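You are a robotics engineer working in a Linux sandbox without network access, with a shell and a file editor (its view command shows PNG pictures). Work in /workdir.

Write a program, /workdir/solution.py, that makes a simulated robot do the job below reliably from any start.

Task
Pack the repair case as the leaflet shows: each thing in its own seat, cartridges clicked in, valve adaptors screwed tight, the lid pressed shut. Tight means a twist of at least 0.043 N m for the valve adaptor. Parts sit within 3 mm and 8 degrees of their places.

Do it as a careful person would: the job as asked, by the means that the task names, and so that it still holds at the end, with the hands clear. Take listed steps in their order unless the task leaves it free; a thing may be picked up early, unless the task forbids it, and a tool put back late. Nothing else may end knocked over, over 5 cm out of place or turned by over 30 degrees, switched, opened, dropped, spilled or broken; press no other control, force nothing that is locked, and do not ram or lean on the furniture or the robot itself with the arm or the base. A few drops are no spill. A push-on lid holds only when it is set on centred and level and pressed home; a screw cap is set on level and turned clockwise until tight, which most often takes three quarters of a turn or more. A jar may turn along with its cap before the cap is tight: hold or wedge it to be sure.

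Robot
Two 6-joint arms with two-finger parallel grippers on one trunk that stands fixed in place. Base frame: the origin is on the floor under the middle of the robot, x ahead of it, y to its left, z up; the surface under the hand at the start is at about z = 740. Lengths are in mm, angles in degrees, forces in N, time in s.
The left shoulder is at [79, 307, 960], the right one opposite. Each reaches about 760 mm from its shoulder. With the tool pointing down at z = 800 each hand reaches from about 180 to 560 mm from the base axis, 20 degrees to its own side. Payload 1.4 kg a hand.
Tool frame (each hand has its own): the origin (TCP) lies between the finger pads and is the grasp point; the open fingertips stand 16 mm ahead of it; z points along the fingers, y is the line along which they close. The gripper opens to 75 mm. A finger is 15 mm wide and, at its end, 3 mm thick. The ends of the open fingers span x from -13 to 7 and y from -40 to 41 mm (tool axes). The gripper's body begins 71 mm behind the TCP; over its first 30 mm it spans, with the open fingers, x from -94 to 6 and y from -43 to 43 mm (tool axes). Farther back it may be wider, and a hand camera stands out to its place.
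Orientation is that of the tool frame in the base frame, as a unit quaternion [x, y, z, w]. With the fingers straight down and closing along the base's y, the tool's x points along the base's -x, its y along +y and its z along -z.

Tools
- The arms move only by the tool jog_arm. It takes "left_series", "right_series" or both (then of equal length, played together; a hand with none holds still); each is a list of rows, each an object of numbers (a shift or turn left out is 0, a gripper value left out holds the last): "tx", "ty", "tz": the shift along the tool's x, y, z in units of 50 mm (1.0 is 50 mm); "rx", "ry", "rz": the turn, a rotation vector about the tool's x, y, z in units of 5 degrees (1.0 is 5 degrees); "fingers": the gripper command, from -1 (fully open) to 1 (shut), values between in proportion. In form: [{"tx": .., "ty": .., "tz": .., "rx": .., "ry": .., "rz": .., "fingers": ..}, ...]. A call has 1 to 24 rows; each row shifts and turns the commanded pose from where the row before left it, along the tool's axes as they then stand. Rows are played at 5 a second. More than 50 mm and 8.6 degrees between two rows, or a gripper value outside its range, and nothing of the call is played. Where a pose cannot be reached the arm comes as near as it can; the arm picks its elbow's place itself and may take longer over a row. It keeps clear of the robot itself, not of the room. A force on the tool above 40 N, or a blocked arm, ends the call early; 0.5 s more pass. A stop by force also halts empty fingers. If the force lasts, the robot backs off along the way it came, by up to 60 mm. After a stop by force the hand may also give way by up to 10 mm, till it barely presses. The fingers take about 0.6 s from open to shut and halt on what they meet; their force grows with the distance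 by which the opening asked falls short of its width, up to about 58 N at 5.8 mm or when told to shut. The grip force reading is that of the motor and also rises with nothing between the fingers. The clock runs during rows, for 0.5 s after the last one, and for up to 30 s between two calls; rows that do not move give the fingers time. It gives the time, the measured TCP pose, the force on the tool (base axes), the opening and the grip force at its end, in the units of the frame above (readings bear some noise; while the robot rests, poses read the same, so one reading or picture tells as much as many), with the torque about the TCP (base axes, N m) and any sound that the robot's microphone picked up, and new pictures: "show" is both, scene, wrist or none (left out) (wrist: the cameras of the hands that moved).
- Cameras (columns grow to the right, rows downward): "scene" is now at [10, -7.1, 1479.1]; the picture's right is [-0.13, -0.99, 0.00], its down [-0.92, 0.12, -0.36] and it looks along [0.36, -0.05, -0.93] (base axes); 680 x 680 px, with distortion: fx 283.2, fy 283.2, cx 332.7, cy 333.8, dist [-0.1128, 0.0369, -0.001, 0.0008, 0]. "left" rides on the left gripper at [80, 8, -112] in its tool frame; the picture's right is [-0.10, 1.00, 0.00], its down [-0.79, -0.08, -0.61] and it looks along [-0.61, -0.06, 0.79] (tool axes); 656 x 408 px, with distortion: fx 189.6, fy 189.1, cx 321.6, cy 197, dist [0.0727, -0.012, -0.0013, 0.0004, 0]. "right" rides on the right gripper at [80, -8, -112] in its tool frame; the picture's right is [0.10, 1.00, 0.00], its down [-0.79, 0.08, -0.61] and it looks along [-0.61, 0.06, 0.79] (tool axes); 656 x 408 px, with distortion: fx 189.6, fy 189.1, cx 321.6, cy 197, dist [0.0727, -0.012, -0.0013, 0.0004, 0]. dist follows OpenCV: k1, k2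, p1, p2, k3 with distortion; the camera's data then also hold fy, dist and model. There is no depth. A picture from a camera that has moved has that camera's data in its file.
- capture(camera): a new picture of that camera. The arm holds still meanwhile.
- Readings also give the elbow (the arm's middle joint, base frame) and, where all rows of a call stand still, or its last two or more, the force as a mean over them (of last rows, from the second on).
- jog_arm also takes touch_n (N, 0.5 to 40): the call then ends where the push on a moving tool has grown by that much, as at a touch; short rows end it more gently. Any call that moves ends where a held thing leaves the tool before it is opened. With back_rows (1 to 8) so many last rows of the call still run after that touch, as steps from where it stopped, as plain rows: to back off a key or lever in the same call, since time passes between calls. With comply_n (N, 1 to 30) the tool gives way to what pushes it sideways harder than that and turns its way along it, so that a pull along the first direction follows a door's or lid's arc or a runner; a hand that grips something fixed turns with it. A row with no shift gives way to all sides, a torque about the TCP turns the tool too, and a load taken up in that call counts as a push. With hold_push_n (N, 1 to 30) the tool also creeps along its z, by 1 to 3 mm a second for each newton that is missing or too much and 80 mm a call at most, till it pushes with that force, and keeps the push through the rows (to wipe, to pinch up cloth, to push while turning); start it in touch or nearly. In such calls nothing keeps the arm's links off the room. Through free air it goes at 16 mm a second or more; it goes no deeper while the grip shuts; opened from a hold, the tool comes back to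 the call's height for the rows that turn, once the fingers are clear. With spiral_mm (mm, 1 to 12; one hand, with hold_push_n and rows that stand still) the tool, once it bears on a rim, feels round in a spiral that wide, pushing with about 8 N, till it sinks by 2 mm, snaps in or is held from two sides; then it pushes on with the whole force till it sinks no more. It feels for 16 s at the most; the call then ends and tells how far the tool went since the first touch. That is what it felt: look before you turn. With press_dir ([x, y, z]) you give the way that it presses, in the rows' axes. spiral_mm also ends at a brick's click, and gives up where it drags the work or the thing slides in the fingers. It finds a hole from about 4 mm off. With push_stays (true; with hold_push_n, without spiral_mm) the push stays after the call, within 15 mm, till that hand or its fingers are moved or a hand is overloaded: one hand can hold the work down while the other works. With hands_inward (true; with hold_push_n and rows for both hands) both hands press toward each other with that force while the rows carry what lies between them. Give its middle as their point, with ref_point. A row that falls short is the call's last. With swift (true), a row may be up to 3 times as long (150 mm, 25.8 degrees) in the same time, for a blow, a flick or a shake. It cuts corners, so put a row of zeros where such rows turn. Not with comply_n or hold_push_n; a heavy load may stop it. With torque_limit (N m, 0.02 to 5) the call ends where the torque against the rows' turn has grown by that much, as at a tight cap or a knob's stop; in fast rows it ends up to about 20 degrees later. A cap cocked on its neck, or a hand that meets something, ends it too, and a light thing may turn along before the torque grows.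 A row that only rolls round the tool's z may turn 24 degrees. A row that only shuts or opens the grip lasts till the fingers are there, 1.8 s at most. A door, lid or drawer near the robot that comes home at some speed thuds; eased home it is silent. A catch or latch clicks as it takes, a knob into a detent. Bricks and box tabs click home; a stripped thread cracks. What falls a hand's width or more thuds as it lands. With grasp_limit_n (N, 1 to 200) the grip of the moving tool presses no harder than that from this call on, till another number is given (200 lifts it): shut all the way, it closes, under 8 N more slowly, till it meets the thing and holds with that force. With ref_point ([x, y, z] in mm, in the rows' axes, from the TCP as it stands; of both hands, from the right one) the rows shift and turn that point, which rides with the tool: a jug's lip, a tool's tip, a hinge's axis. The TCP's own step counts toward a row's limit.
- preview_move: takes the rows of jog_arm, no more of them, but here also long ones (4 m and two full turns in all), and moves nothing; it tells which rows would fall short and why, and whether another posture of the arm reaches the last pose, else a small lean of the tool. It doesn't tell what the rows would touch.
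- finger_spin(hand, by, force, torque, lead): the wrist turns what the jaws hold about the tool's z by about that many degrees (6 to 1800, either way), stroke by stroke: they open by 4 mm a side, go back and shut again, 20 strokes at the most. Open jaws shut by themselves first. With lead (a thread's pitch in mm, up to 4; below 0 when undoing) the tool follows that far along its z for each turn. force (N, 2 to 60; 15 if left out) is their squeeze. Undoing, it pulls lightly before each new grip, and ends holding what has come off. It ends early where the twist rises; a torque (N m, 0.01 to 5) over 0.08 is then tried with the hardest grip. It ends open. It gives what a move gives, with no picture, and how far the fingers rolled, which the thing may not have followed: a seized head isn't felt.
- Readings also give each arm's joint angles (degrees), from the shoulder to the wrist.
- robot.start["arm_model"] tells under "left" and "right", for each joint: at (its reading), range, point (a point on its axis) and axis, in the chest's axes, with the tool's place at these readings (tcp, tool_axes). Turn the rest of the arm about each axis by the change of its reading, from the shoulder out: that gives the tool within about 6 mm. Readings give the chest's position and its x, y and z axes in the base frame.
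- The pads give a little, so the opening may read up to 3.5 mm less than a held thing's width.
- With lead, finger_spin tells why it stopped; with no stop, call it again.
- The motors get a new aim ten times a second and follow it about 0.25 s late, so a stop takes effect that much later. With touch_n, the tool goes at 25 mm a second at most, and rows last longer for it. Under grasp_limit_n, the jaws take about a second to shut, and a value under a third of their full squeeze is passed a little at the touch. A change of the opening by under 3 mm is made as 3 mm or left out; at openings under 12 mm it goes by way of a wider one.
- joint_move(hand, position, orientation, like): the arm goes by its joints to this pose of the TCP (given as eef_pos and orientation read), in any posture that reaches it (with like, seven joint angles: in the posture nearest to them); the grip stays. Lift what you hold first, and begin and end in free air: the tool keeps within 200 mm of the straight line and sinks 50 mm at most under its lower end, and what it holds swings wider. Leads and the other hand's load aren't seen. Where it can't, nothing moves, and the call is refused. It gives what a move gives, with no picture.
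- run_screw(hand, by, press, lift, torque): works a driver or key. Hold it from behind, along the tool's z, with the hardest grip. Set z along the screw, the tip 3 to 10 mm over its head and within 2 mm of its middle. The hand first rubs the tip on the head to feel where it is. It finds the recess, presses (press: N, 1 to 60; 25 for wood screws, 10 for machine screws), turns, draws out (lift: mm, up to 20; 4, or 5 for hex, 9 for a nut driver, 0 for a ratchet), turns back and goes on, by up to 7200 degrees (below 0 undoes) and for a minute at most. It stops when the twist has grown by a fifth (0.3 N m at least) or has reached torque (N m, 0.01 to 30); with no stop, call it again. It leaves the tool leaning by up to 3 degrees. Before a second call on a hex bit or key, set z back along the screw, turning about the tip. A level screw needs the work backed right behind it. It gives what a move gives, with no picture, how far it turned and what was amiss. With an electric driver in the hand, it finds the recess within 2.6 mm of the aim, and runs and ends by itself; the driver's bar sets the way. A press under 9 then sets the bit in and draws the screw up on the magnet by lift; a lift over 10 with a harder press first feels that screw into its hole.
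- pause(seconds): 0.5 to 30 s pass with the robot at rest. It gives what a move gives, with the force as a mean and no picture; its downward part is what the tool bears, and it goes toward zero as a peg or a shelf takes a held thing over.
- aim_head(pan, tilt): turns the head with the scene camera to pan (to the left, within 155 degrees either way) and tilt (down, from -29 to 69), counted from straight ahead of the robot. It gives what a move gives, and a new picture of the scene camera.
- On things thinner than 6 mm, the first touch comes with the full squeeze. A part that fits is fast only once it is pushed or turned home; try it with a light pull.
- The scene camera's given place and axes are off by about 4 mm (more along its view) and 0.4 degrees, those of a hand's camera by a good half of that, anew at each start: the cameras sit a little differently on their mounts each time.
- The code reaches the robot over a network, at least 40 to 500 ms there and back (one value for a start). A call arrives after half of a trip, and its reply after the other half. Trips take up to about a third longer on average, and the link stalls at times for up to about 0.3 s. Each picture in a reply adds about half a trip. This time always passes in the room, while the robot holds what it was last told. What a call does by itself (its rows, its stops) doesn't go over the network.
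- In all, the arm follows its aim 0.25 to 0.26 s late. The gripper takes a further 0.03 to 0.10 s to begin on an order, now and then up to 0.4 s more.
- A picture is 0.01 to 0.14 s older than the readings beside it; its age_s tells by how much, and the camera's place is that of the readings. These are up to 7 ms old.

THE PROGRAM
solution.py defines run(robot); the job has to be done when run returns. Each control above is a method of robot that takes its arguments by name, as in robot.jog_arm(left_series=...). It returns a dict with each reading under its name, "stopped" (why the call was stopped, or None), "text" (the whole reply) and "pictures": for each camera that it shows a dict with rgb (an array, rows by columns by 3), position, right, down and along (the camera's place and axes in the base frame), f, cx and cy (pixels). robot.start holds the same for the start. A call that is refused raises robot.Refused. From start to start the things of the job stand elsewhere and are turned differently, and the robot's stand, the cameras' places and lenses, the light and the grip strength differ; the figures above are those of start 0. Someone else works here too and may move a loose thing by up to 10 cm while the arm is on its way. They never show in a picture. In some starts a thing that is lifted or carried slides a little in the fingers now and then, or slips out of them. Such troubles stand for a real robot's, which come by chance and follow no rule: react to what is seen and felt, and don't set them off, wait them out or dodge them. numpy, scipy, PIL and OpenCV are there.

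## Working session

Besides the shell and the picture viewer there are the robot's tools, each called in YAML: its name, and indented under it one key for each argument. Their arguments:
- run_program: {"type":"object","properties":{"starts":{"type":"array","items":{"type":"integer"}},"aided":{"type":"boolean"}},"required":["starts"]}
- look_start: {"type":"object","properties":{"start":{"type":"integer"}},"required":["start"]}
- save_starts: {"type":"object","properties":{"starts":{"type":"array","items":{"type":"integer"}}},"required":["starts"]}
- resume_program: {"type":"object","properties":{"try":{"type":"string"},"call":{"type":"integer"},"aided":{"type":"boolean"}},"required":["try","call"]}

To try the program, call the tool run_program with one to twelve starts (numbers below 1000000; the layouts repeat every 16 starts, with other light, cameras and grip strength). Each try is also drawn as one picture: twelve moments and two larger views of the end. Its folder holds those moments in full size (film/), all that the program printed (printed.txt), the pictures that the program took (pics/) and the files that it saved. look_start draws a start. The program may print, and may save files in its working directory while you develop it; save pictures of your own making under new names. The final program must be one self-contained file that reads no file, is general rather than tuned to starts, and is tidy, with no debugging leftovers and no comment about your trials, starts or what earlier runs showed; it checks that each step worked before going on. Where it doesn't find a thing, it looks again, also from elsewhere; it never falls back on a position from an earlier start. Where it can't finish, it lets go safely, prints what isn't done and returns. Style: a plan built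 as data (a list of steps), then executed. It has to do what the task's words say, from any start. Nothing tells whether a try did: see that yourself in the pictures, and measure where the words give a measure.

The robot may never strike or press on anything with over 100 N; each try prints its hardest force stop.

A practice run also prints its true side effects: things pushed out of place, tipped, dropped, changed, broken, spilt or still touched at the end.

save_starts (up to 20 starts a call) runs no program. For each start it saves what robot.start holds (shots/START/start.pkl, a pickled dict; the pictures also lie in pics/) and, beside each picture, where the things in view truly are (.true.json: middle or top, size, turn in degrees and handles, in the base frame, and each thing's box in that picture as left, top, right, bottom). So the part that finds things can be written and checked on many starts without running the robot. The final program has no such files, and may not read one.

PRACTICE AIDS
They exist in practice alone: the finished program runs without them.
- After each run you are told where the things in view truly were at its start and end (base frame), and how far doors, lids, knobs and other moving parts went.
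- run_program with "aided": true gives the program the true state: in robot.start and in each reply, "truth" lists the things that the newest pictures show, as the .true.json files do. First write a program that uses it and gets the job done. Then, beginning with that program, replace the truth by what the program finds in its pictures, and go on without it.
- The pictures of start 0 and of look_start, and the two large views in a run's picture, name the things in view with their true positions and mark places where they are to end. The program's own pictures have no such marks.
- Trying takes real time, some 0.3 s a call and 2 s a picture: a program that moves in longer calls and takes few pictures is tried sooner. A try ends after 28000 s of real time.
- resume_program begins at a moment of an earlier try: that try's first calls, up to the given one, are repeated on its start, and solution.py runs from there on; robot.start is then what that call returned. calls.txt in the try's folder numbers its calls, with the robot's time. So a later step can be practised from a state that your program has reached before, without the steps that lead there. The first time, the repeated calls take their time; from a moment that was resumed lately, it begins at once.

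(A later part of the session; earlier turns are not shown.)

```bash
cd /workdir; wc -l src/*.py; cat src/a_head.py src/b_mesh.py src/c_kin.py src/d_cam.py src/e_match.py
```

```text
  101 src/a_head.py
   79 src/b_mesh.py
   66 src/c_kin.py
  139 src/d_cam.py
  106 src/e_match.py
   84 src/f_case.py
  118 src/g_parts.py
  188 src/h_arm.py
   70 src/i_room.py
   51 src/j_calibrate.py
   91 src/k_grasp.py
   46 src/l_bench.py
  252 src/m_hands.py
 1391 total
"""Pack the touring repair case as its leaflet shows.

The head camera finds the things on the bench. A hand camera then measures each thing, and the
case, by matching a drawing of it to the picture. The joints are steered one by one against their
friction. Lengths are in mm, angles in degrees, and a pose is a 4 x 4 matrix.
"""
import itertools
import math
from dataclasses import dataclass, field

import cv2
import numpy as np
from scipy.optimize import least_squares
from scipy.spatial.transform import Rotation

BENCH_Z = 740.0


class Trouble(Exception):
    """A step did not go as it should."""


# ---------------------------------------------------------------- poses

def pose(place=(0, 0, 0), turn=None):
    result = np.zeros(np.shape(place)[:-1] + (4, 4)) + np.eye(4)
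    result[..., :3, 3] = place
    if turn is not None:
        result[..., :3, :3] = turn
    return result


def shift(x=0.0, y=0.0, z=0.0):
    return pose(np.stack(np.broadcast_arrays(x, y, z), -1))


def turn_in_plane(angle, i, j):
    result = np.zeros(np.shape(angle) + (4, 4)) + np.eye(4)
    c, s = np.cos(np.radians(angle)), np.sin(np.radians(angle))
    result[..., i, i], result[..., i, j], result[..., j, i], result[..., j, j] = c, -s, s, c
    return result


def turn_x(angle):
    return turn_in_plane(angle, 1, 2)


def turn_y(angle):
    return turn_in_plane(angle, 2, 0)


def turn_z(angle):
    return turn_in_plane(angle, 0, 1)


def inverse(frame):
    return np.linalg.inv(frame)


def carry(frame, points):
    """Points in the frame's parent; a stack of frames takes a list of points."""
    turned = np.asarray(points, float) @ np.swapaxes(frame[..., :3, :3], -1, -2)
    return turned + (frame[:3, 3] if frame.ndim == 2 else frame[..., None, :3, 3])


def from_six(six):
    """The pose of a shift and a rotation vector."""
    return pose(six[:3], cv2.Rodrigues(np.radians(np.asarray(six[3:6], float)))[0])


def to_six(frame):
    turn = Rotation.from_matrix(frame[..., :3, :3]).as_rotvec()
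    return np.concatenate([frame[..., :3, 3], np.degrees(turn)], -1)


def between(first, second, share):
    """The pose at a share of the straight way from one pose to another."""
    return first @ from_six(to_six(inverse(first) @ second) * share)


def angle_of(y, x):
    return np.degrees(np.arctan2(y, x))


def yaw_of(frame, axis=0):
    return angle_of(frame[..., 1, axis], frame[..., 0, axis])


def lean_of(frame):
    """How far the z axis stands from upright."""
    return np.degrees(np.arccos(np.clip(frame[..., 2, 2], -1, 1)))


def wrapped(angle, period=360.0):
    return (angle + period / 2) % period - period / 2


def norm(vectors):
    return np.linalg.norm(vectors, axis=-1)


# ---------------------------------------------------------------- shapes

class Mesh:
    """Small four-cornered faces, each with its outward normal and its colour."""

    def __init__(self, quads, normals, colours):
        self.quads = np.asarray(quads, float).reshape(-1, 4, 3)
        self.normals = np.asarray(normals, float).reshape(-1, 3)
        self.colours = np.broadcast_to(np.asarray(colours, float), self.normals.shape)

    def moved(self, frame):
        return Mesh(carry(frame, self.quads), self.normals @ frame[:3, :3].T, self.colours)

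    def only(self, kept):
        return Mesh(self.quads[kept], self.normals[kept], self.colours[kept])

    def corners(self):
        return self.quads.reshape(-1, 3)


def joined(meshes):
    return Mesh(*(np.concatenate([getattr(mesh, name) for mesh in meshes])
                  for name in ("quads", "normals", "colours")))


def sheet(corners, behind, colour, step):
    """A four-cornered face that looks away from a point behind it, cut into small ones."""
    a, b, c, d = np.asarray(corners, float)
    u = np.linspace(0, 1, 2 + int(max(norm(b - a), norm(c - d)) / step))[:, None, None]
    v = np.linspace(0, 1, 2 + int(max(norm(d - a), norm(c - b)) / step))[None, :, None]
    net = (a + (b - a) * u) * (1 - v) + (d + (c - d) * u) * v
    quads = np.stack([net[:-1, :-1], net[1:, :-1], net[1:, 1:], net[:-1, 1:]], 2).reshape(-1, 4, 3)
    normal = np.cross(c - a, d - b)
    normal *= np.sign(normal @ (a - behind)) / norm(normal)
    return Mesh(quads, np.tile(normal, (len(quads), 1)), colour)


def loft(sections, colour, step=6.0):
    """A body through rectangles, each given as (z, least x, most x, least y, most y)."""
    rings = np.array([[(x0, y0, z), (x1, y0, z), (x1, y1, z), (x0, y1, z)] for z, x0, x1, y0, y1 in sections], float)
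    faces = [sheet(rings[0], rings[1].mean(0), colour, step), sheet(rings[-1], rings[-2].mean(0), colour, step)]
    for (low, high), i in itertools.product(zip(rings, rings[1:]), range(4)):
        faces.append(sheet([low[i - 1], low[i], high[i], high[i - 1]], (low + high).mean(0) / 2, colour, step))
    return joined(faces)


def box(xs, ys, zs, colour, step=6.0):
    return loft([(z, *xs, *ys) for z in zs], colour, step)


def lathe(outline, sides=20, step=5.0):
    """A body turned about z. The outline runs outward, up and inward as (radius, height, colour)."""
    angles = np.linspace(0, 2 * np.pi, sides + 1)
    spokes = np.stack([np.cos(angles), np.sin(angles), 0 * angles], 1)
    middles = (spokes[1:] + spokes[:-1]) / 2
    rings = []
    for (r0, z0, _), (r1, z1, colour) in zip(outline, outline[1:]):
        length = math.hypot(r1 - r0, z1 - z0)
        normals = (middles * (z1 - z0) + [0, 0, r0 - r1]) / length
        cuts = np.linspace((r0, z0), (r1, z1), 1 + math.ceil(length / step))
        for (ra, za), (rb, zb) in zip(cuts, cuts[1:]):
            a, b = spokes * ra + [0, 0, za], spokes * rb + [0, 0, zb]
            rings.append(Mesh(np.stack([a[:-1], a[1:], b[1:], b[:-1]], 1), normals, colour))
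    return joined(rings)


def tube(inner, outer, zs, colour):
    low, high = zs
    outline = [(outer, low), (outer, high), (inner, high)] + [(inner, low)] * (inner > 0)
    return lathe([(r, z, colour) for r, z in outline], sides=max(14, int(outer * 1.6)))


def fence(half_x, half_y, thick, zs, colour):
    """Four walls round a rectangle."""
    x, y = half_x + thick, half_y + thick
    return joined([box((-x, x), (half_y, y), zs, colour), box((-x, x), (-y, -half_y), zs, colour),
                   box((half_x, x), (-half_y, half_y), zs, colour), box((-x, -half_x), (-half_y, half_y), zs, colour)])


# ---------------------------------------------------------------- the arms' build

SIGNS = {"left": -1, "right": 1}
JOINT_RANGE = np.array([[-148, -88, 16, -88, 2, -118], [173, 118, 175, 88, 178, 118]], float)
UPPER_ARM, FOREARM, WRIST_LINK = 264.0, (-60.0, 0.0, 245.0), 74.0
TCP_FROM_WRIST = np.array([44.0, 0.0, 166.3])
DOWN = turn_y(180)


def arm_base(side):
    return np.array([60.0, -300.0 * SIGNS[side], 960.0])


def elbow_pose(side, joints):
    turned = pose(arm_base(side)) @ turn_z(SIGNS[side] * joints[..., 0])
    return turned @ shift(20) @ turn_y(joints[..., 1]) @ shift(z=UPPER_ARM)


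def tool_pose(side, joints):
    sign = SIGNS[side]
    wrist = elbow_pose(side, joints) @ turn_y(joints[..., 2]) @ pose(FOREARM) @ turn_y(joints[..., 3])
    hand = shift(z=WRIST_LINK) @ turn_x(sign * (joints[..., 4] - 90)) @ turn_z(sign * joints[..., 5])
    return wrist @ hand @ pose(TCP_FROM_WRIST)


def joints_for(side, tool):
    """The joint angles for tool poses. A pose that is too far off gets a straight elbow."""
    sign = SIGNS[side]
    x, y, z = np.moveaxis((tool @ pose(-TCP_FROM_WRIST))[..., :3, 3] - arm_base(side), -1, 0)
    heading = angle_of(y, x)
    seen = turn_z(-heading) @ tool
    pitch = angle_of(seen[..., 0, 2], seen[..., 2, 2]) % 360
    swing = -np.degrees(np.arcsin(np.clip(seen[..., 1, 2], -1, 1)))
    roll = yaw_of(turn_x(-swing) @ turn_y(-pitch) @ seen)
    out = np.hypot(x, y) - 20 - WRIST_LINK * np.sin(np.radians(pitch))
    up = z - WRIST_LINK * np.cos(np.radians(pitch))
    forearm = norm(FOREARM)
    bend = np.arccos(np.clip((out ** 2 + up ** 2 - UPPER_ARM ** 2 - forearm ** 2) / (2 * UPPER_ARM * forearm), -1, 1))
    shoulder = angle_of(out, up) - angle_of(forearm * np.sin(bend), UPPER_ARM + forearm * np.cos(bend))
    elbow = np.degrees(bend) - angle_of(FOREARM[0], FOREARM[2])
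    return np.stack([sign * heading, shoulder, elbow, pitch - shoulder - elbow, 90 + sign * swing, sign * roll], -1)


def joint_room(joints):
    """How far the nearest joint is from an end of its range."""
    return np.minimum(joints - JOINT_RANGE[0], JOINT_RANGE[1] - joints).min(-1)


def leverage(side, joints, point=(0, 0, 0)):
    """How a point of the tool shifts, and how the tool turns, for a degree of each joint: a 6 x 6 matrix."""
    here, nudged = (tool_pose(side, angles) @ pose(point) for angles in (joints, joints + 0.01 * np.eye(6)))
    return np.hstack([nudged[:, :3, 3] - here[:3, 3], to_six(nudged @ inverse(here))[:, 3:]]).T / 0.01


def read_joints(side, reply):
    """The joint readings, with their rounding undone by the places of the tool and the elbow."""
    def places(angles):
        return np.concatenate([tool_pose(side, angles)[..., :3, 3], elbow_pose(side, angles)[..., :3, 3]], -1)

    joints = np.delete(np.array(reply[side + "_joint angles"], float), 2)
    slope = (places(joints + 0.01 * np.eye(6)) - places(joints)).T / 0.01
    miss = np.concatenate([reply[side + "_eef_pos"], reply[side + "_elbow"]]) - places(joints)
    weighted = slope.T * [100, 100, 100, 9, 9, 0]
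    return joints + np.linalg.solve(weighted @ slope + 800 * np.eye(6), weighted @ miss)


# ---------------------------------------------------------------- pictures

BENCH_COLOUR = np.float32([76, 102, 101])


class Picture:
    """A picture with its lens and its camera's pose, with the colour cast taken out by the bench's colour."""

    def __init__(self, data):
        rgb = np.asarray(data["rgb"])[..., :3].astype(np.float32)
        red, green, blue = np.moveaxis(rgb, -1, 0)
        teal = (green > 1.2 * red) & (blue > 1.1 * red) & (blue < 1.25 * green) & (green > 45)
        self.rgb = rgb * (BENCH_COLOUR / np.median(rgb[teal], 0)) if teal.sum() > 500 else rgb
        self.height, self.width = rgb.shape[:2]
        self.matrix = np.array([[data["f"], 0, data["cx"]], [0, data.get("fy", data["f"]), data["cy"]], [0, 0, 1]], float)
        self.dist = np.array(data.get("dist", np.zeros(5)), float)
        left, _, right = np.linalg.svd(np.array([data["right"], data["down"], data["along"]], float).T)
        self.camera = pose(data["position"], left @ right)
        self.hidden = np.zeros((self.height, self.width), bool)

    def pixels(self, points):
        """Where points in the camera's frame show."""
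        depth = np.maximum(points[..., 2], 1e-3)
        x, y = points[..., 0] / depth, points[..., 1] / depth
        r2 = np.minimum(x * x + y * y, 4.5)
        k1, k2, p1, p2, k3 = self.dist
        gain = 1 + r2 * (k1 + r2 * (k2 + r2 * k3))
        cross = np.clip(x * y, -2.25, 2.25)
        u = x * gain + 2 * p1 * cross + p2 * (r2 + 2 * np.minimum(x * x, r2))
        v = y * gain + 2 * p2 * cross + p1 * (r2 + 2 * np.minimum(y * y, r2))
        return np.stack([u, v], -1) * np.diag(self.matrix)[:2] + self.matrix[:2, 2]

    def rays(self, pixels):
        """The lines of sight of pixels, in the camera's frame, at depth one."""
        flat = np.asarray(pixels, np.float64).reshape(-1, 1, 2)
        plane = cv2.undistortPointsIter(flat, self.matrix, self.dist, None, None, (1, 12, 0)).reshape(-1, 2)
        return np.column_stack([plane, np.ones(len(plane))])

    def view_of(self, frame):
        return inverse(self.camera) @ frame

    def at_height(self, pixels, z):
        """The points of the base frame at height z that show at pixels."""
        rays = self.rays(pixels) @ self.camera[:3, :3].T
        return self.camera[:3, 3] + rays * ((z - self.camera[2, 3]) / np.minimum(rays[:, 2:], -1e-3))

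    def shows(self, points, margin=0):
        """Which points of the base frame are in plain view."""
        seen = carry(inverse(self.camera), points)
        u, v = np.moveaxis(self.pixels(seen), -1, 0)
        inside = (np.minimum(u, self.width - 1 - u) > margin) & (np.minimum(v, self.height - 1 - v) > margin)
        covered = self.hidden[np.clip(v, 0, self.height - 1).astype(int), np.clip(u, 0, self.width - 1).astype(int)]
        return inside & (seen[..., 2] > 20) & ~covered

    def without(self, meshes, border=2):
        """The same picture with meshes of the base frame blanked out."""
        other = object.__new__(Picture)
        vars(other).update(vars(self), hidden=self.hidden.copy())
        for mesh in meshes:
            drawing = draw(self, mesh.moved(inverse(self.camera)), fine=1)
            if drawing is not None:
                other.hidden[drawing.window] |= grown(drawing.cover, border) > 0
        return other


def grown(image, radius):
    return cv2.dilate(image, cv2.getStructuringElement(cv2.MORPH_ELLIPSE, (2 * radius + 1,) * 2))


def sample(image, pixels):
    """The image's values at a list or a grid of pixels."""
    grid = np.asarray(pixels, np.float32)
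    values = cv2.remap(image, grid if grid.ndim == 3 else grid[None], None, cv2.INTER_LINEAR, borderMode=cv2.BORDER_REPLICATE)
    return values if grid.ndim == 3 else values[0]


def smoothed(image, weight, sigma):
    """The image blurred, with the pixels of zero weight left out."""
    total = cv2.GaussianBlur(weight, (0, 0), sigma)[..., None]
    return cv2.GaussianBlur(image * weight[..., None], (0, 0), sigma) / (total + 1e-6)


@dataclass
class Drawing:
    window: tuple
    colour: np.ndarray
    cover: np.ndarray
    depth: np.ndarray
    glare: np.ndarray = False


def draw(picture, mesh, margin=12, fine=3):
    """Paint a mesh that is given in the camera's frame, far faces first."""
    centres = mesh.quads.mean(1)
    corners = picture.pixels(mesh.quads)
    size = np.array([picture.width, picture.height])
    seen = ((centres * mesh.normals).sum(1) < 0) & (mesh.quads[..., 2].min(1) > 10)
    seen &= (corners.max(1) > 0).all(1) & (corners.min(1) < size).all(1) & (np.abs(corners).max((1, 2)) < 3000)
    faces = np.flatnonzero(seen)
    if len(faces) == 0:
        return None
    faces = faces[np.argsort(-norm(centres[faces]))]
    low = np.clip(corners[faces].min((0, 1)) - margin, 0, size).astype(int)
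    high = np.clip(corners[faces].max((0, 1)) + margin, 0, size).astype(int)
    width, height = high - low
    order = np.zeros((height * fine, width * fine), np.uint16)
    for rank, quad in enumerate(np.rint(((corners[faces] - low + 0.5) * fine - 0.5) * 16).astype(np.int32), 1):
        cv2.fillConvexPoly(order, quad, rank, cv2.LINE_8, 4)
    light = 0.62 + 0.38 * np.clip(mesh.normals[faces] @ picture.camera[2, :3], -0.5, 1)
    palette = np.zeros((len(faces) + 1, 4), np.float32)
    palette[1:, :3], palette[1:, 3] = mesh.colours[faces] * light[:, None], 1
    painted = cv2.resize(palette[order], (width, height), interpolation=cv2.INTER_AREA)
    nearest = cv2.dilate(order, np.ones((3 * fine, 3 * fine), np.uint8))[fine // 2::fine, fine // 2::fine]
    depth = np.concatenate([[0], centres[faces, 2]]).astype(np.float32)[nearest]
    return Drawing((slice(low[1], high[1]), slice(low[0], high[0])), painted[..., :3], painted[..., 3], depth)


def painter(mesh, backdrop=None, flat=False):
    """A function that paints the mesh, as bright as the real thing, on a backdrop or on the blurred ground round it."""
    def paint(picture, view, margin):
        drawing = draw(picture, mesh.moved(view), margin)
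        if drawing is None:
            return None
        real, visible = picture.rgb[drawing.window], ~picture.hidden[drawing.window]
        around = ((grown(drawing.cover, 2) == 0) & visible).astype(np.float32)
        ground = smoothed(real, around + 1e-3, 4)
        if backdrop is not None:
            ground *= backdrop[drawing.window] / (smoothed(backdrop[drawing.window], around + 1e-3, 4) + 1)
        solid = (drawing.cover > 0.9) & visible
        if solid.any() and flat:
            drawing.colour = drawing.cover[..., None] * np.median(real[solid], 0)
        elif solid.any():
            drawing.colour *= np.clip(np.median(real[solid].sum(1) / drawing.colour[solid].sum(1)), 0.6, 1.5)
        drawing.colour = drawing.colour + (1 - drawing.cover[..., None]) * ground
        drawing.glare = solid & (real.min(2) > np.maximum(1.5 * drawing.colour.min(2) + 25, 1.15 * ground.min(2)))
        return drawing
    return paint


# ---------------------------------------------------------------- matching drawings to pictures

TONES = np.array([[0.33, 0.34, 0.33], [0.6, -0.6, 0], [0.3, 0.3, -0.6]], np.float32)


def band(rgb, weight, blur):
    """The detail of an image at one scale, as brightness and two colour differences, with shade taken out."""
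    fine, wide = (smoothed(rgb, weight, sigma) @ TONES.T for sigma in (blur, 2.5 * blur + 2))
    return (fine - wide) / (np.maximum(wide[..., :1], 0) + 14)


@dataclass
class Match:
    view: np.ndarray
    score: float = 0.0
    count: int = 0
    information: np.ndarray = field(default_factory=lambda: np.zeros((6, 6)))


def compare(picture, paint, view, blur):
    """The drawn and the real detail round a thing, or None where too little of it shows."""
    drawing = paint(picture, view, int(8 + 4 * blur))
    if drawing is None or min(drawing.cover.shape) < 8:
        return None
    weight = (~picture.hidden[drawing.window]).astype(np.float32)
    want = band(cv2.GaussianBlur(drawing.colour, (0, 0), 0.8), weight, blur)
    glare = np.asarray(drawing.glare)[..., None]
    real = band(np.where(glare, drawing.colour, picture.rgb[drawing.window]), weight, blur)
    usable = (grown(1 - weight, 1 + int(blur)) == 0) & (grown(drawing.cover, 1 + int(blur)) > 0)
    return (drawing, want, real, usable) if usable.sum() > 25 else None


def slide(picture, paint, view, blur, reach):
    """Turn the line of sight by up to `reach` pixels, to where the drawing fits the picture best."""
    found = compare(picture, paint, view, blur)
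    if found is None:
        return view
    drawing, want, _, usable = found
    visible = (~picture.hidden).astype(np.float32)
    whole = band(picture.rgb, visible, blur) * visible[..., None]
    rows, columns = drawing.window
    area = cv2.copyMakeBorder(whole, *[reach] * 4, cv2.BORDER_CONSTANT)
    area = area[rows.start:rows.stop + 2 * reach, columns.start:columns.stop + 2 * reach]
    overlap = cv2.matchTemplate(area, want * usable[..., None], cv2.TM_CCORR)
    energy = cv2.matchTemplate((area ** 2).sum(2), usable.astype(np.float32), cv2.TM_CCORR)
    best = np.array(cv2.minMaxLoc(overlap / np.sqrt(energy + 0.3 * (want[usable] ** 2).sum()))[3]) - reach
    middle = np.argwhere(usable).mean(0)[::-1] + [columns.start, rows.start]
    before, after = (ray / norm(ray) for ray in picture.rays([middle, middle + best]))
    return pose(turn=cv2.Rodrigues(np.cross(before, after))[0]) @ view


def match(picture, paint, view, spread, blurs, anchor=None):
    """Move a thing's pose in the camera's frame till its drawing lies on the picture.

    `spread` holds how far it may stray from `anchor` in each of its own six freedoms.
    """
    anchor = view if anchor is None else anchor
    prior = np.diag(1 / np.asarray(spread, float) ** 2)
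    nudges = [from_six(0.01 * unit) for unit in np.eye(6)]
    result = Match(view)
    for blur in blurs:
        found = compare(picture, paint, view, blur)
        if found is None:
            return Match(view)
        drawing, want, real, usable = found
        slope = np.stack(np.gradient(want, axis=(1, 0)), -1)
        strength = np.sqrt((slope ** 2).sum((2, 3)))
        depth = np.where(drawing.depth > 0, drawing.depth, grown(drawing.depth, 4))
        chosen = np.argwhere(usable & (depth > 0) & (strength > 0.12 * np.percentile(strength[usable], 95)))
        if len(chosen) < 20:
            return Match(view)
        stride = 1 + len(chosen) // 9000
        rows, columns = chosen[::stride].T
        corner = np.array([drawing.window[1].start, drawing.window[0].start])
        points = carry(inverse(view), picture.rays(np.stack([columns, rows], 1) + corner) * depth[rows, columns, None])
        here = picture.pixels(carry(view, points))
        motion = np.stack([picture.pixels(carry(view @ nudge, points)) - here for nudge in nudges], -1) / 0.01
        jacobian = slope[rows, columns] @ motion
        wanted = want[rows, columns]
        weight = np.ones((len(rows), 1))
        for _ in range(8):
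            got = sample(real, picture.pixels(carry(view, points)) - corner)
            gain = math.sqrt((weight * got ** 2).sum() / (weight * wanted ** 2).sum() + 1e-9)
            error = got / gain - wanted
            size = (error ** 2).sum(1, keepdims=True)
            noise = np.median(size) + 1e-5
            weight = 1 / (1 + size / (4 * noise))
            weighted = (jacobian * weight[..., None]).reshape(-1, 6) * stride / (noise * (6 + 8 * blur ** 2))
            information = weighted.T @ jacobian.reshape(-1, 6)
            pull = weighted.T @ error.ravel() + prior @ to_six(inverse(anchor) @ view)
            view = view @ from_six(-np.linalg.solve(information + prior, pull))
        score = (got * wanted).sum() / math.sqrt((got ** 2).sum() * (wanted ** 2).sum() + 1e-9)
        result = Match(view, float(score), len(chosen), information)
    return result


def measured(picture, mesh, guess, spread, blurs, axes=None, reach=0, backdrop=None):
    """The pose of a mesh that is near a guess, and how well it fits. `spread` counts along `axes`, from its middle."""
    corners = mesh.corners()
    middle = pose(carry(guess, (corners.min(0) + corners.max(0)) / 2), axes)
    paint = painter(mesh.moved(inverse(middle) @ guess), backdrop)
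    anchor = picture.view_of(middle)
    found = match(picture, paint, slide(picture, paint, anchor, blurs[0], reach) if reach else anchor, spread, blurs, anchor)
    return picture.camera @ found.view @ inverse(middle) @ guess, found.score
```

```bash
cd /workdir; cat src/f_case.py src/g_parts.py src/h_arm.py
```

```text
# ---------------------------------------------------------------- the case

CASE_HALF = (144.0, 87.0)
FLOOR, WALL_TOP, WALL_THICK = 4.5, 12.9, 2.8
CASE_GREY, BLACK = (130, 130, 130), (42, 42, 42)
LEVER_SEATS = [(-75.9, -1.9), (-75.9, 29.1), (-75.9, 60.0)]
CLIP_XS, CLIP_YS = (24.1, 60.1), (57.3, 19.2)
PAD_SEATS = [(36.1, -49.9), (62.0, -49.9)]
CELL_SEATS = [(117.8, 63.9), (117.8, 37.0)]
STUDS = [(120.6, 7.7), (120.6, -22.9)]
TAPE_SEAT, TIN_SEAT, KEY_SEAT = (-107.8, -50.8), (-51.9, -50.9), (-1.85, -53.8)
HEAD_SEAT, GLUE_SEAT, CHALK_SEAT = (91.9, -20.9), (93.0, -59.9), (123.9, -61.9)


def case_mesh():
    def ring(place, inner, top, thick=2.6):
        return tube(inner, inner + thick, (FLOOR, top), CASE_GREY).moved(shift(*place))

    half_x, half_y = (half - WALL_THICK for half in CASE_HALF)
    wall = fence(half_x, half_y, WALL_THICK, (0, WALL_TOP), CASE_GREY)
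    inner = (np.abs(wall.quads[..., :2]).max(1) < [half_x + 0.1, half_y + 0.1]).all(1)
    wall.quads[inner, :, 2] = np.maximum(wall.quads[inner, :, 2], FLOOR)
    clip = joined([box((-3.6, 3.6), ys, (FLOOR, top), BLACK)
                   for ys, top in (((-12.15, 12.15), 6.1), ((12.15, 14.05), 20.1), ((-14.05, -12.15), 20.1))])
    parts = [wall, ring(TAPE_SEAT, 0, 14.1, 10.9), ring(TIN_SEAT, 19.6, 9.0), ring(KEY_SEAT, 0, 18.3, 3.7),
             ring(HEAD_SEAT, 9.7, 11.6), ring(GLUE_SEAT, 10.6, 11.5)]
    parts += [fence(52.7, 8.7, 2.55, (FLOOR, 8.6), CASE_GREY).moved(shift(*seat)) for seat in LEVER_SEATS]
    parts += [fence(6.25, 21.85, 2.55, (FLOOR, 9.0), CASE_GREY).moved(shift(*seat)) for seat in PAD_SEATS]
    parts += [clip.moved(shift(x, y)) for x in CLIP_XS for y in CLIP_YS]
    parts += [ring(seat, 6.75, 13.5) for seat in (*CELL_SEATS, CHALK_SEAT)]
    parts += [ring(seat, 0, 7.0, 5.5) for seat in STUDS]
    parts += [tube(0, 2.35, (7, 16), (165, 165, 165)).moved(shift(*seat)) for seat in STUDS]
    mesh = joined(parts)
    return mesh.only(mesh.normals[:, 2] > -0.5)


def stamp(heights, mesh, corner, scale=1, base=0.0):
    """Raise a map of heights to the top of a mesh. Rows run along y and columns along x."""
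    tops = mesh.quads[..., 2].max(1) - base
    faces = np.flatnonzero(mesh.normals[:, 2] > 0.05)
    layer = np.zeros_like(heights)
    for face in faces[np.argsort(tops[faces])]:
        outline = np.rint((mesh.quads[face, :, :2] - corner) * scale * 16).astype(np.int32)
        cv2.fillConvexPoly(layer, outline, float(tops[face]), cv2.LINE_8, 4)
    np.maximum(heights, layer, out=heights)


def case_painter(mesh):
    """A function that paints the case on the bench, with its floor darker near the ribs."""
    corner, heights = np.array([-160, -100]), np.zeros((800, 1280), np.float32)
    stamp(heights, mesh, corner, 4, FLOOR)
    shade = np.exp(-0.35 * cv2.GaussianBlur(np.minimum(heights / 4, 1), (0, 0), 12)
                   - 0.55 * cv2.GaussianBlur(np.minimum(heights / 12, 1), (0, 0), 17))
    sight_lines = {}

    def paint(picture, view, margin):
        drawing = draw(picture, mesh.moved(view), margin)
        if drawing is None:
            return None
        lens = picture.matrix.tobytes()
        if lens not in sight_lines:
            grid = np.mgrid[:picture.height, :picture.width][::-1].transpose(1, 2, 0)
            sight_lines[lens] = picture.rays(grid).reshape(picture.rgb.shape).astype(np.float32)
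        eye = inverse(view).astype(np.float32)
        rays = sight_lines[lens][drawing.window] @ eye[:3, :3].T
        depth = (FLOOR - eye[2, 3]) / np.minimum(rays[..., 2], -1e-3)
        spots = eye[:2, 3] + rays[..., :2] * depth[..., None]
        inside = (np.abs(spots) < np.subtract(CASE_HALF, 0.5)).all(2)
        floor = sample(shade, (spots - corner) * 4)[..., None] * np.float32(CASE_GREY)
        ground = np.where(inside[..., None], floor, 0.8 * BENCH_COLOUR)
        drawing.colour = (drawing.colour + (1 - drawing.cover[..., None]) * ground).astype(np.float32)
        visible = inside & ~picture.hidden[drawing.window]
        if visible.any():
            drawing.colour *= np.median(picture.rgb[drawing.window][visible] / drawing.colour[visible], 0)
        drawing.depth = np.where((drawing.depth == 0) & inside, depth, drawing.depth).astype(np.float32)
        drawing.cover = np.maximum(drawing.cover, inside).astype(np.float32)
        return drawing
    return paint


CASE_MESH = case_mesh()
paint_case = case_painter(CASE_MESH)


# ---------------------------------------------------------------- the things to pack

ALONG_X = turn_y(90)
ROUND = tuple(range(0, 360, 15))


def lever_mesh(colour):
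    def bar(*sections):
        return loft([(x, -6.4, 0, -half, half) for x, half in sections], colour).moved(ALONG_X)

    return joined([bar((-51.8, 5.3), (-49.3, 7.7), (-44.8, 7.7)), bar((-38.8, 7.7), (49.3, 7.7), (51.8, 5.3)),
                   box((-44.8, -38.8), (3, 7.7), (0, 6.4), colour), box((-44.8, -38.8), (-7.7, -3), (0, 6.4), colour),
                   box((-44.8, -38.8), (-3, 3), (0, 5), np.multiply(colour, 0.25)),
                   box((-29.5, 30), (-4.2, 4.2), (6.4, 10.4), colour), box((46, 51.5), (-4.5, 4.5), (6.4, 12.7), colour)])


def turned(*outline):
    """A turned body that starts on its axis or at its bore."""
    return lathe([(*outline[0], None), *outline[1:]], sides=max(16, int(1.4 * max(row[0] for row in outline))))


def part_meshes():
    soot, slate, steel, white = (28, 29, 29), (50, 49, 49), (140, 140, 138), (200, 195, 190)
    brass, dull_brass, amber, rust = (190, 152, 70), (125, 100, 38), (150, 118, 32), (148, 74, 56)
    green, card = (48, 112, 58), (90, 65, 44)
    blocks = [box((x - 5.8, x + 5.8), (-4.6, 4.6), (5.5, 15), rust) for x in (-13.9, 0, 13.9)]
    return {
        "rim tape": turned((12, 0), (20.7, 0, soot), (20.7, 16, soot), (13, 16, slate), (12, 16, (165, 125, 92)), (12, 0, card)),
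        "patch tin": turned((0, 0), (18.5, 0, steel), (18.5, 11, (120, 120, 120)), (19.2, 11, green), (19.2, 17, green), (0, 17, green)),
        "spoke key": turned((4.4, 0), (14.7, 0, steel), (14.7, 12, (105, 108, 106)), (4.4, 12, (150, 150, 150)), (4.4, 0, soot)),
        "brake pad": joined([box((-20.8, 20.8), (-5.3, 5.3), (0, 5.5), steel), *blocks]),
        "glue pot": turned((0, 0), (9.7, 0, amber), (9.7, 20, amber), (6.8, 21.6, amber), (6.8, 31, white), (0, 31, white)),
        "chalk": turned((0, 0), (5.7, 0, white), (5.7, 30, white), (0, 30, white)),
        "inflator head": turned((0, 0), (8.5, 0, soot), (8.5, 14, (75, 20, 16)), (10, 14, soot), (10, 21.6, soot), (5, 21.6, slate),
                                (5, 30, (95, 74, 22)), (0, 30, brass)),
        "lamp cell": turned((0, 0), (5.7, 0, soot), (5.7, 19.5, soot), (5.7, 28.5, dull_brass), (1.9, 28.5, brass), (1.9, 30, white),
                            (0, 30, white)),
        "cartridge": turned((0, -44), (5.5, -42.5, steel), (9.3, -38.5, steel), (10.7, -33, steel), (10.7, -23, steel),
                            (10.7, 9.7, (165, 82, 28)), (10.7, 16, steel), (9, 23, steel), (4, 30, steel), (4, 44, steel),
                            (0, 44, steel)).moved(shift(z=11) @ ALONG_X),
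        "valve adaptor": turned((0, 6), (3, 6, soot), (3, 0, (60, 45, 15)), (7.1, 0, dull_brass), (7.1, 11, (160, 128, 50)),
                                (3.4, 11, (160, 128, 50)), (3.4, 20, (160, 128, 50)), (0, 20, brass)),
        "green lever": lever_mesh((45, 112, 62)), "yellow lever": lever_mesh((180, 140, 40)), "blue lever": lever_mesh((55, 85, 155)),
    }


@dataclass(eq=False)
class Kind:
    """A sort of thing. Its frame has the origin in the middle of its underside and x along its length.

    The fingertips end `tips` over its underside, and it sinks by `rim` into its seat. `spins` are the turns
    that leave it the same, and `holds` the places along it, each with a turn, where the fingers may take it.
    """
    name: str
    width: float
    tips: float
    rim: float
    seats: list
    spins: tuple = ROUND
    holds: tuple = ((0, 0),)
    grip: float = 14.0
    topples: bool = False

    def __post_init__(self):
        self.mesh = MESHES[self.name]
        self.outline = np.unique(self.mesh.corners().round(1), axis=0)
        self.centre = (self.outline.min(0) + self.outline.max(0)) / 2
        self.size = np.ptp(self.outline, axis=0)

    def width_for(self, grasp):
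        """How wide it is between the fingers of tool poses in its own frame."""
        return np.where((np.abs(grasp[..., 0, 1]) > 0.7) & (self.spins != ROUND), self.size[0], self.width)

    def rests(self):
        """The ways it can rest on the bench."""
        return [np.eye(4)] + [shift(-self.centre[2], 0, self.size[0] / 2 + 0.2) @ ALONG_X] * self.topples


def seats_at(places, z=FLOOR, yaw=0):
    return [shift(x, y, z) @ turn_z(yaw) for x, y in places]


def both_ways(*places):
    return tuple(itertools.product(places, (0, 180)))


MESHES = part_meshes()
KINDS = {kind.name: kind for kind in (
    *(Kind(f"{colour} lever", 16, 2.8, 4.1, seats_at([seat]), (0,), both_ways(0, -14, 14, -28, 28, -41), 25)
      for colour, seat in zip(("green", "yellow", "blue"), LEVER_SEATS)),
    Kind("cartridge", 22, 4.5, 14, seats_at([(48.0, y) for y in CLIP_YS], 6.1), (0,), both_ways(-6, -30, 10), 40),
    Kind("spoke key", 30, 3.5, 13.8, seats_at([KEY_SEAT]), grip=20),
    Kind("patch tin", 39, 7, 4.5, seats_at([TIN_SEAT])),
    Kind("rim tape", 42, 5.5, 9.6, seats_at([TAPE_SEAT])),
    Kind("brake pad", 11, 6, 4.5, seats_at(PAD_SEATS, yaw=90), (0, 180), ((0, 0), (-13, 0), (13, 0), (0, 90)), 20),
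    Kind("valve adaptor", 15, 4, 9, seats_at(STUDS, 7.0), grip=20, topples=True),
    Kind("lamp cell", 12, 12, 9, seats_at(CELL_SEATS), topples=True),
    Kind("inflator head", 21, 11, 7.1, seats_at([HEAD_SEAT]), topples=True),
    Kind("chalk", 12, 12, 9, seats_at([CHALK_SEAT]), grip=10, topples=True),
    Kind("glue pot", 20, 10, 7, seats_at([GLUE_SEAT]), grip=10, topples=True),
)}


@dataclass(eq=False)
class Thing:
    kind: Kind
    pose: np.ndarray
    seat: np.ndarray = None

    @property
    def mesh(self):
        return self.kind.mesh.moved(self.pose)

    @property
    def centre(self):
        return carry(self.pose, self.kind.centre)


# ---------------------------------------------------------------- the arms

FINGER = loft([(z, back, front, 0.3, thick) for z, back, front, thick in (
    (15, -5.3, 2, 1.1), (12.5, -7.2, 6.8, 2), (3.9, -15.2, 5.5, 4.8), (-9, -24, 5, 7.2),
    (-26, -35, 6, 12.8), (-46, -50, 6, 21.6), (-59, -59, 7, 24))], (50, 50, 50), 8)
PALM = joined([box((-94, 12), (-64, 64), (-104, -57), BLACK, 12), box((-80, -6), (-36, 36), (-190, -104), BLACK, 12)])
FULL_OPENING = 75.0
TRAIL = np.array([0.45, 1.7, 0.9, 0.8, 0.8, 0.92])
PLAY = np.array([0.4, 0.0, 0.0, 0.3, 0.3, 0.15])
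STIFFNESS = np.array([80.0, 80.0, 80.0, 10.0, 10.0, 10.0])


def fingers_mesh(opening):
    one = FINGER.moved(shift(y=opening / 2))
    return joined([one, one.moved(np.diag([1.0, -1, 1, 1]))])


class Arm:
    """One arm. `joints` are its true angles as far as they are known; `aim` is the pose its motors were given."""

    def __init__(self, robot, side):
        self.robot, self.side = robot, side
        self.offsets, self.slack = np.zeros(6), np.zeros(6)
        self.chest, self.frame, self.local_frames = np.eye(4), np.eye(4), []
        self.load, self.grasp, self.parked = None, None, False
        self.readings = read_joints(side, robot.start)
        self.aim, self.in_step = tool_pose(side, self.readings), False
        self.mount = inverse(self.aim) @ Picture(robot.start["pictures"][side]).camera
        self.trail = {1: TRAIL.copy(), -1: TRAIL.copy()}
        self.note(robot.start)

    @property
    def joints(self):
        return self.readings + self.slack + self.offsets

    @property
    def tool(self):
        return self.tool_at(self.joints)

    def tool_at(self, joints):
        return self.frame @ tool_pose(self.side, joints)

    def solve(self, tools):
        return joints_for(self.side, inverse(self.frame) @ tools)

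    def correct(self, change):
        """Take in that the hand, hereabouts, truly is elsewhere by a change of pose."""
        self.frame = change @ self.frame
        self.local_frames.insert(0, (self.tool[:2, 3], self.frame))

    def recall_frame(self, place):
        """Use the correction that was last made near a place, if there is one."""
        self.frame = next((frame for spot, frame in self.local_frames if norm(spot - place[:2]) < 110), self.chest)

    def note(self, reply):
        readings = read_joints(self.side, reply)
        self.slack = np.clip(self.slack + self.readings - readings, -PLAY / 2, PLAY / 2)
        self.readings, self.opening, self.reply = readings, reply[self.side + "_width"], reply
        return reply

    def call(self, control, **arguments):
        try:
            return self.note(getattr(self.robot, control)(**arguments))
        except self.robot.Refused as refusal:
            raise Trouble(f"the robot refused {control}: {refusal}") from refusal

    def lose_step(self):
        self.aim, self.in_step = tool_pose(self.side, self.readings), False

    def regain_step(self):
        """Give the motors a known aim again. The hand has to be in free air."""
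        if not self.in_step:
            angles = np.clip(self.readings, JOINT_RANGE[0] + 1, JOINT_RANGE[1] - 1)
            aim = tool_pose(self.side, angles)
            self.call("joint_move", hand=self.side, position=aim[:3, 3].tolist(), like=np.insert(angles, 2, 0).tolist(),
                      orientation=Rotation.from_matrix(aim[:3, :3]).as_quat().tolist())
            self.aim, self.in_step = aim, True

    def jog(self, rows, **options):
        reply = self.call("jog_arm", **{self.side + "_series": rows}, **options)
        if reply["stopped"] or any(words in reply["text"] for words in ("out of reach", "would meet")):
            self.lose_step()
            return False
        return True

    def send(self, aims, **options):
        """Take the motors' aim through joint angles, one set a row. Tells whether all were played."""
        rows = []
        for target in tool_pose(self.side, np.clip(np.asarray(aims) - self.offsets, *JOINT_RANGE)):
            whole = to_six(inverse(self.aim) @ target)
            for left in range(math.ceil(max(norm(whole[:3]) / 48, norm(whole[3:]) / 8.3, 0.1)), 0, -1):
                step = to_six(inverse(self.aim) @ target) / left
                rows.append(dict(zip(("tx", "ty", "tz", "rx", "ry", "rz"), (step / [50, 50, 50, 5, 5, 5]).tolist())))
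                self.aim = self.aim @ from_six(step)
        return all(self.jog(rows[first:first + 24], **options) for first in range(0, len(rows), 24))

    def lead(self, way):
        """How far the aim has to run ahead of joints that are to move the given ways."""
        return np.where(way > 0, self.trail[1] + PLAY / 2, 0) - np.where(way < 0, self.trail[-1] + PLAY / 2, 0)

    def follow(self, path, linger=2, learn=True):
        """Move the joints along a path with the aim ahead by their friction, then let the aim rest on its end."""
        start, path = self.joints, np.asarray(path)
        steps = np.diff(np.vstack([start, path]), axis=0)
        ways = np.sign(steps) * (np.abs(steps) > 0.004)
        aims = path + self.lead(ways)
        if not self.send([*aims, *[aims[-1]] * linger, path[-1]]):
            return False
        moved = np.abs(path[-1] - path[max(0, len(path) - 6)]) > 0.5
        for way, trail in self.trail.items():
            short = np.clip((path[-1] - self.joints) * way, -0.6, 0.6) * (moved & (ways[-1] == way) & learn)
            trail[:] = np.clip(trail + 0.2 * short, 0.4 * TRAIL, 1.8 * TRAIL)
        return True

    def glide(self, goal, pace=4.0, **options):
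        """Move the tool straight to a pose, by about `pace` mm a row."""
        start = self.tool
        whole = to_six(inverse(start) @ goal)
        count = max(5, math.ceil(max(norm(whole[:3]), 4 * norm(whole[3:])) / pace))
        shares = np.linspace(0, 1, count + 1)[1:]
        poses = np.array([between(start, goal, share * (1.6 - 0.6 * share)) for share in shares])
        return self.follow(self.solve(poses), **options)

    def nudge(self, change):
        """Turn some joints by a little; the others stay stuck in their friction."""
        change = np.where(np.abs(change) > 0.04, change, 0)
        return self.follow(self.joints + np.outer([0.5, 1], change), learn=False)

    def trim(self, point, goal, yaw=None, within=0.3):
        """Bring a point of the tool over a place, and the tool to a heading, by the smooth wrist joints alone."""
        for _ in range(4):
            miss = goal[:2] - carry(self.tool, point)[:2]
            turn = 0.0 if yaw is None else wrapped(yaw - yaw_of(self.tool, 1))
            if norm(miss) < within and abs(turn) < 0.25:
                break
            slope = leverage(self.side, self.joints, point)[[0, 1, 5], 3:]
            change = np.linalg.solve(slope.T @ slope + 0.02 * np.eye(3), slope.T @ [*miss, turn])
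            self.nudge(np.concatenate([np.zeros(3), np.clip(change, -3, 3)]))

    def sink(self, point, gap, depth):
        """Lower a point of the tool by `gap` with the shoulder alone, then straight on by `depth`."""
        slope = leverage(self.side, self.joints, point)
        first = np.eye(6)[1] * -gap / slope[2, 1]
        second = np.zeros(6)
        second[[1, 3, 4]] = np.linalg.solve(slope[:3, [1, 3, 4]], [0, 0, -depth])
        shares = np.linspace(0, 1, 5)[1:, None]
        return self.follow(self.joints + np.vstack([first * shares, first + second * shares]), learn=False)

    def drift(self, point, gap):
        """How far a point of the tool goes sideways while the shoulder lowers it by `gap`."""
        slope = leverage(self.side, self.joints, point)[:3, 1]
        return slope * -gap / slope[2]

    def touch_down(self, most=40.0, step=8.0):
        """Lower the tool in short steps till it rests on something. Tells whether it does."""
        start = self.tool
        for depth in np.arange(step, most + step, step):
            self.glide(shift(z=-depth) @ start, learn=False)
            if start[2, 3] - self.tool[2, 3] < depth - 4.5:
                return True
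        return False

    def press(self, point, force, rows=4):
        """Push with a point of the tool, by a force in the base frame's axes, and let off again.

        Returns what the robot told of the push.
        """
        bend = leverage(self.side, self.joints, point)[:3].T @ force * np.degrees(1) ** 2 / 1000 / STIFFNESS
        self.send(self.joints + np.outer(np.minimum(np.arange(1, rows + 3) / rows, 1), bend))
        told, start = self.reply["text"], self.joints
        self.send([start + bend / 2, start, start])
        return told

    def open_to(self, opening):
        self.jog([{"fingers": float(np.clip(1 - 2 * opening / FULL_OPENING, -1, 1))}])

    def shut(self, force):
        self.jog([{"fingers": 1.0}] + [{"tx": 0.0}] * 3, grasp_limit_n=force)

    def look(self, with_fingers=False):
        """A picture from the hand's camera, with the hand itself blanked out."""
        self.jog([{"tx": 0.0}], show="wrist")
        picture = Picture(self.reply["pictures"][self.side])
        picture.camera = self.tool @ self.mount
        parts = [PALM] if with_fingers else [PALM, fingers_mesh(self.opening)]
        return picture.without([part.moved(self.tool) for part in parts])
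```

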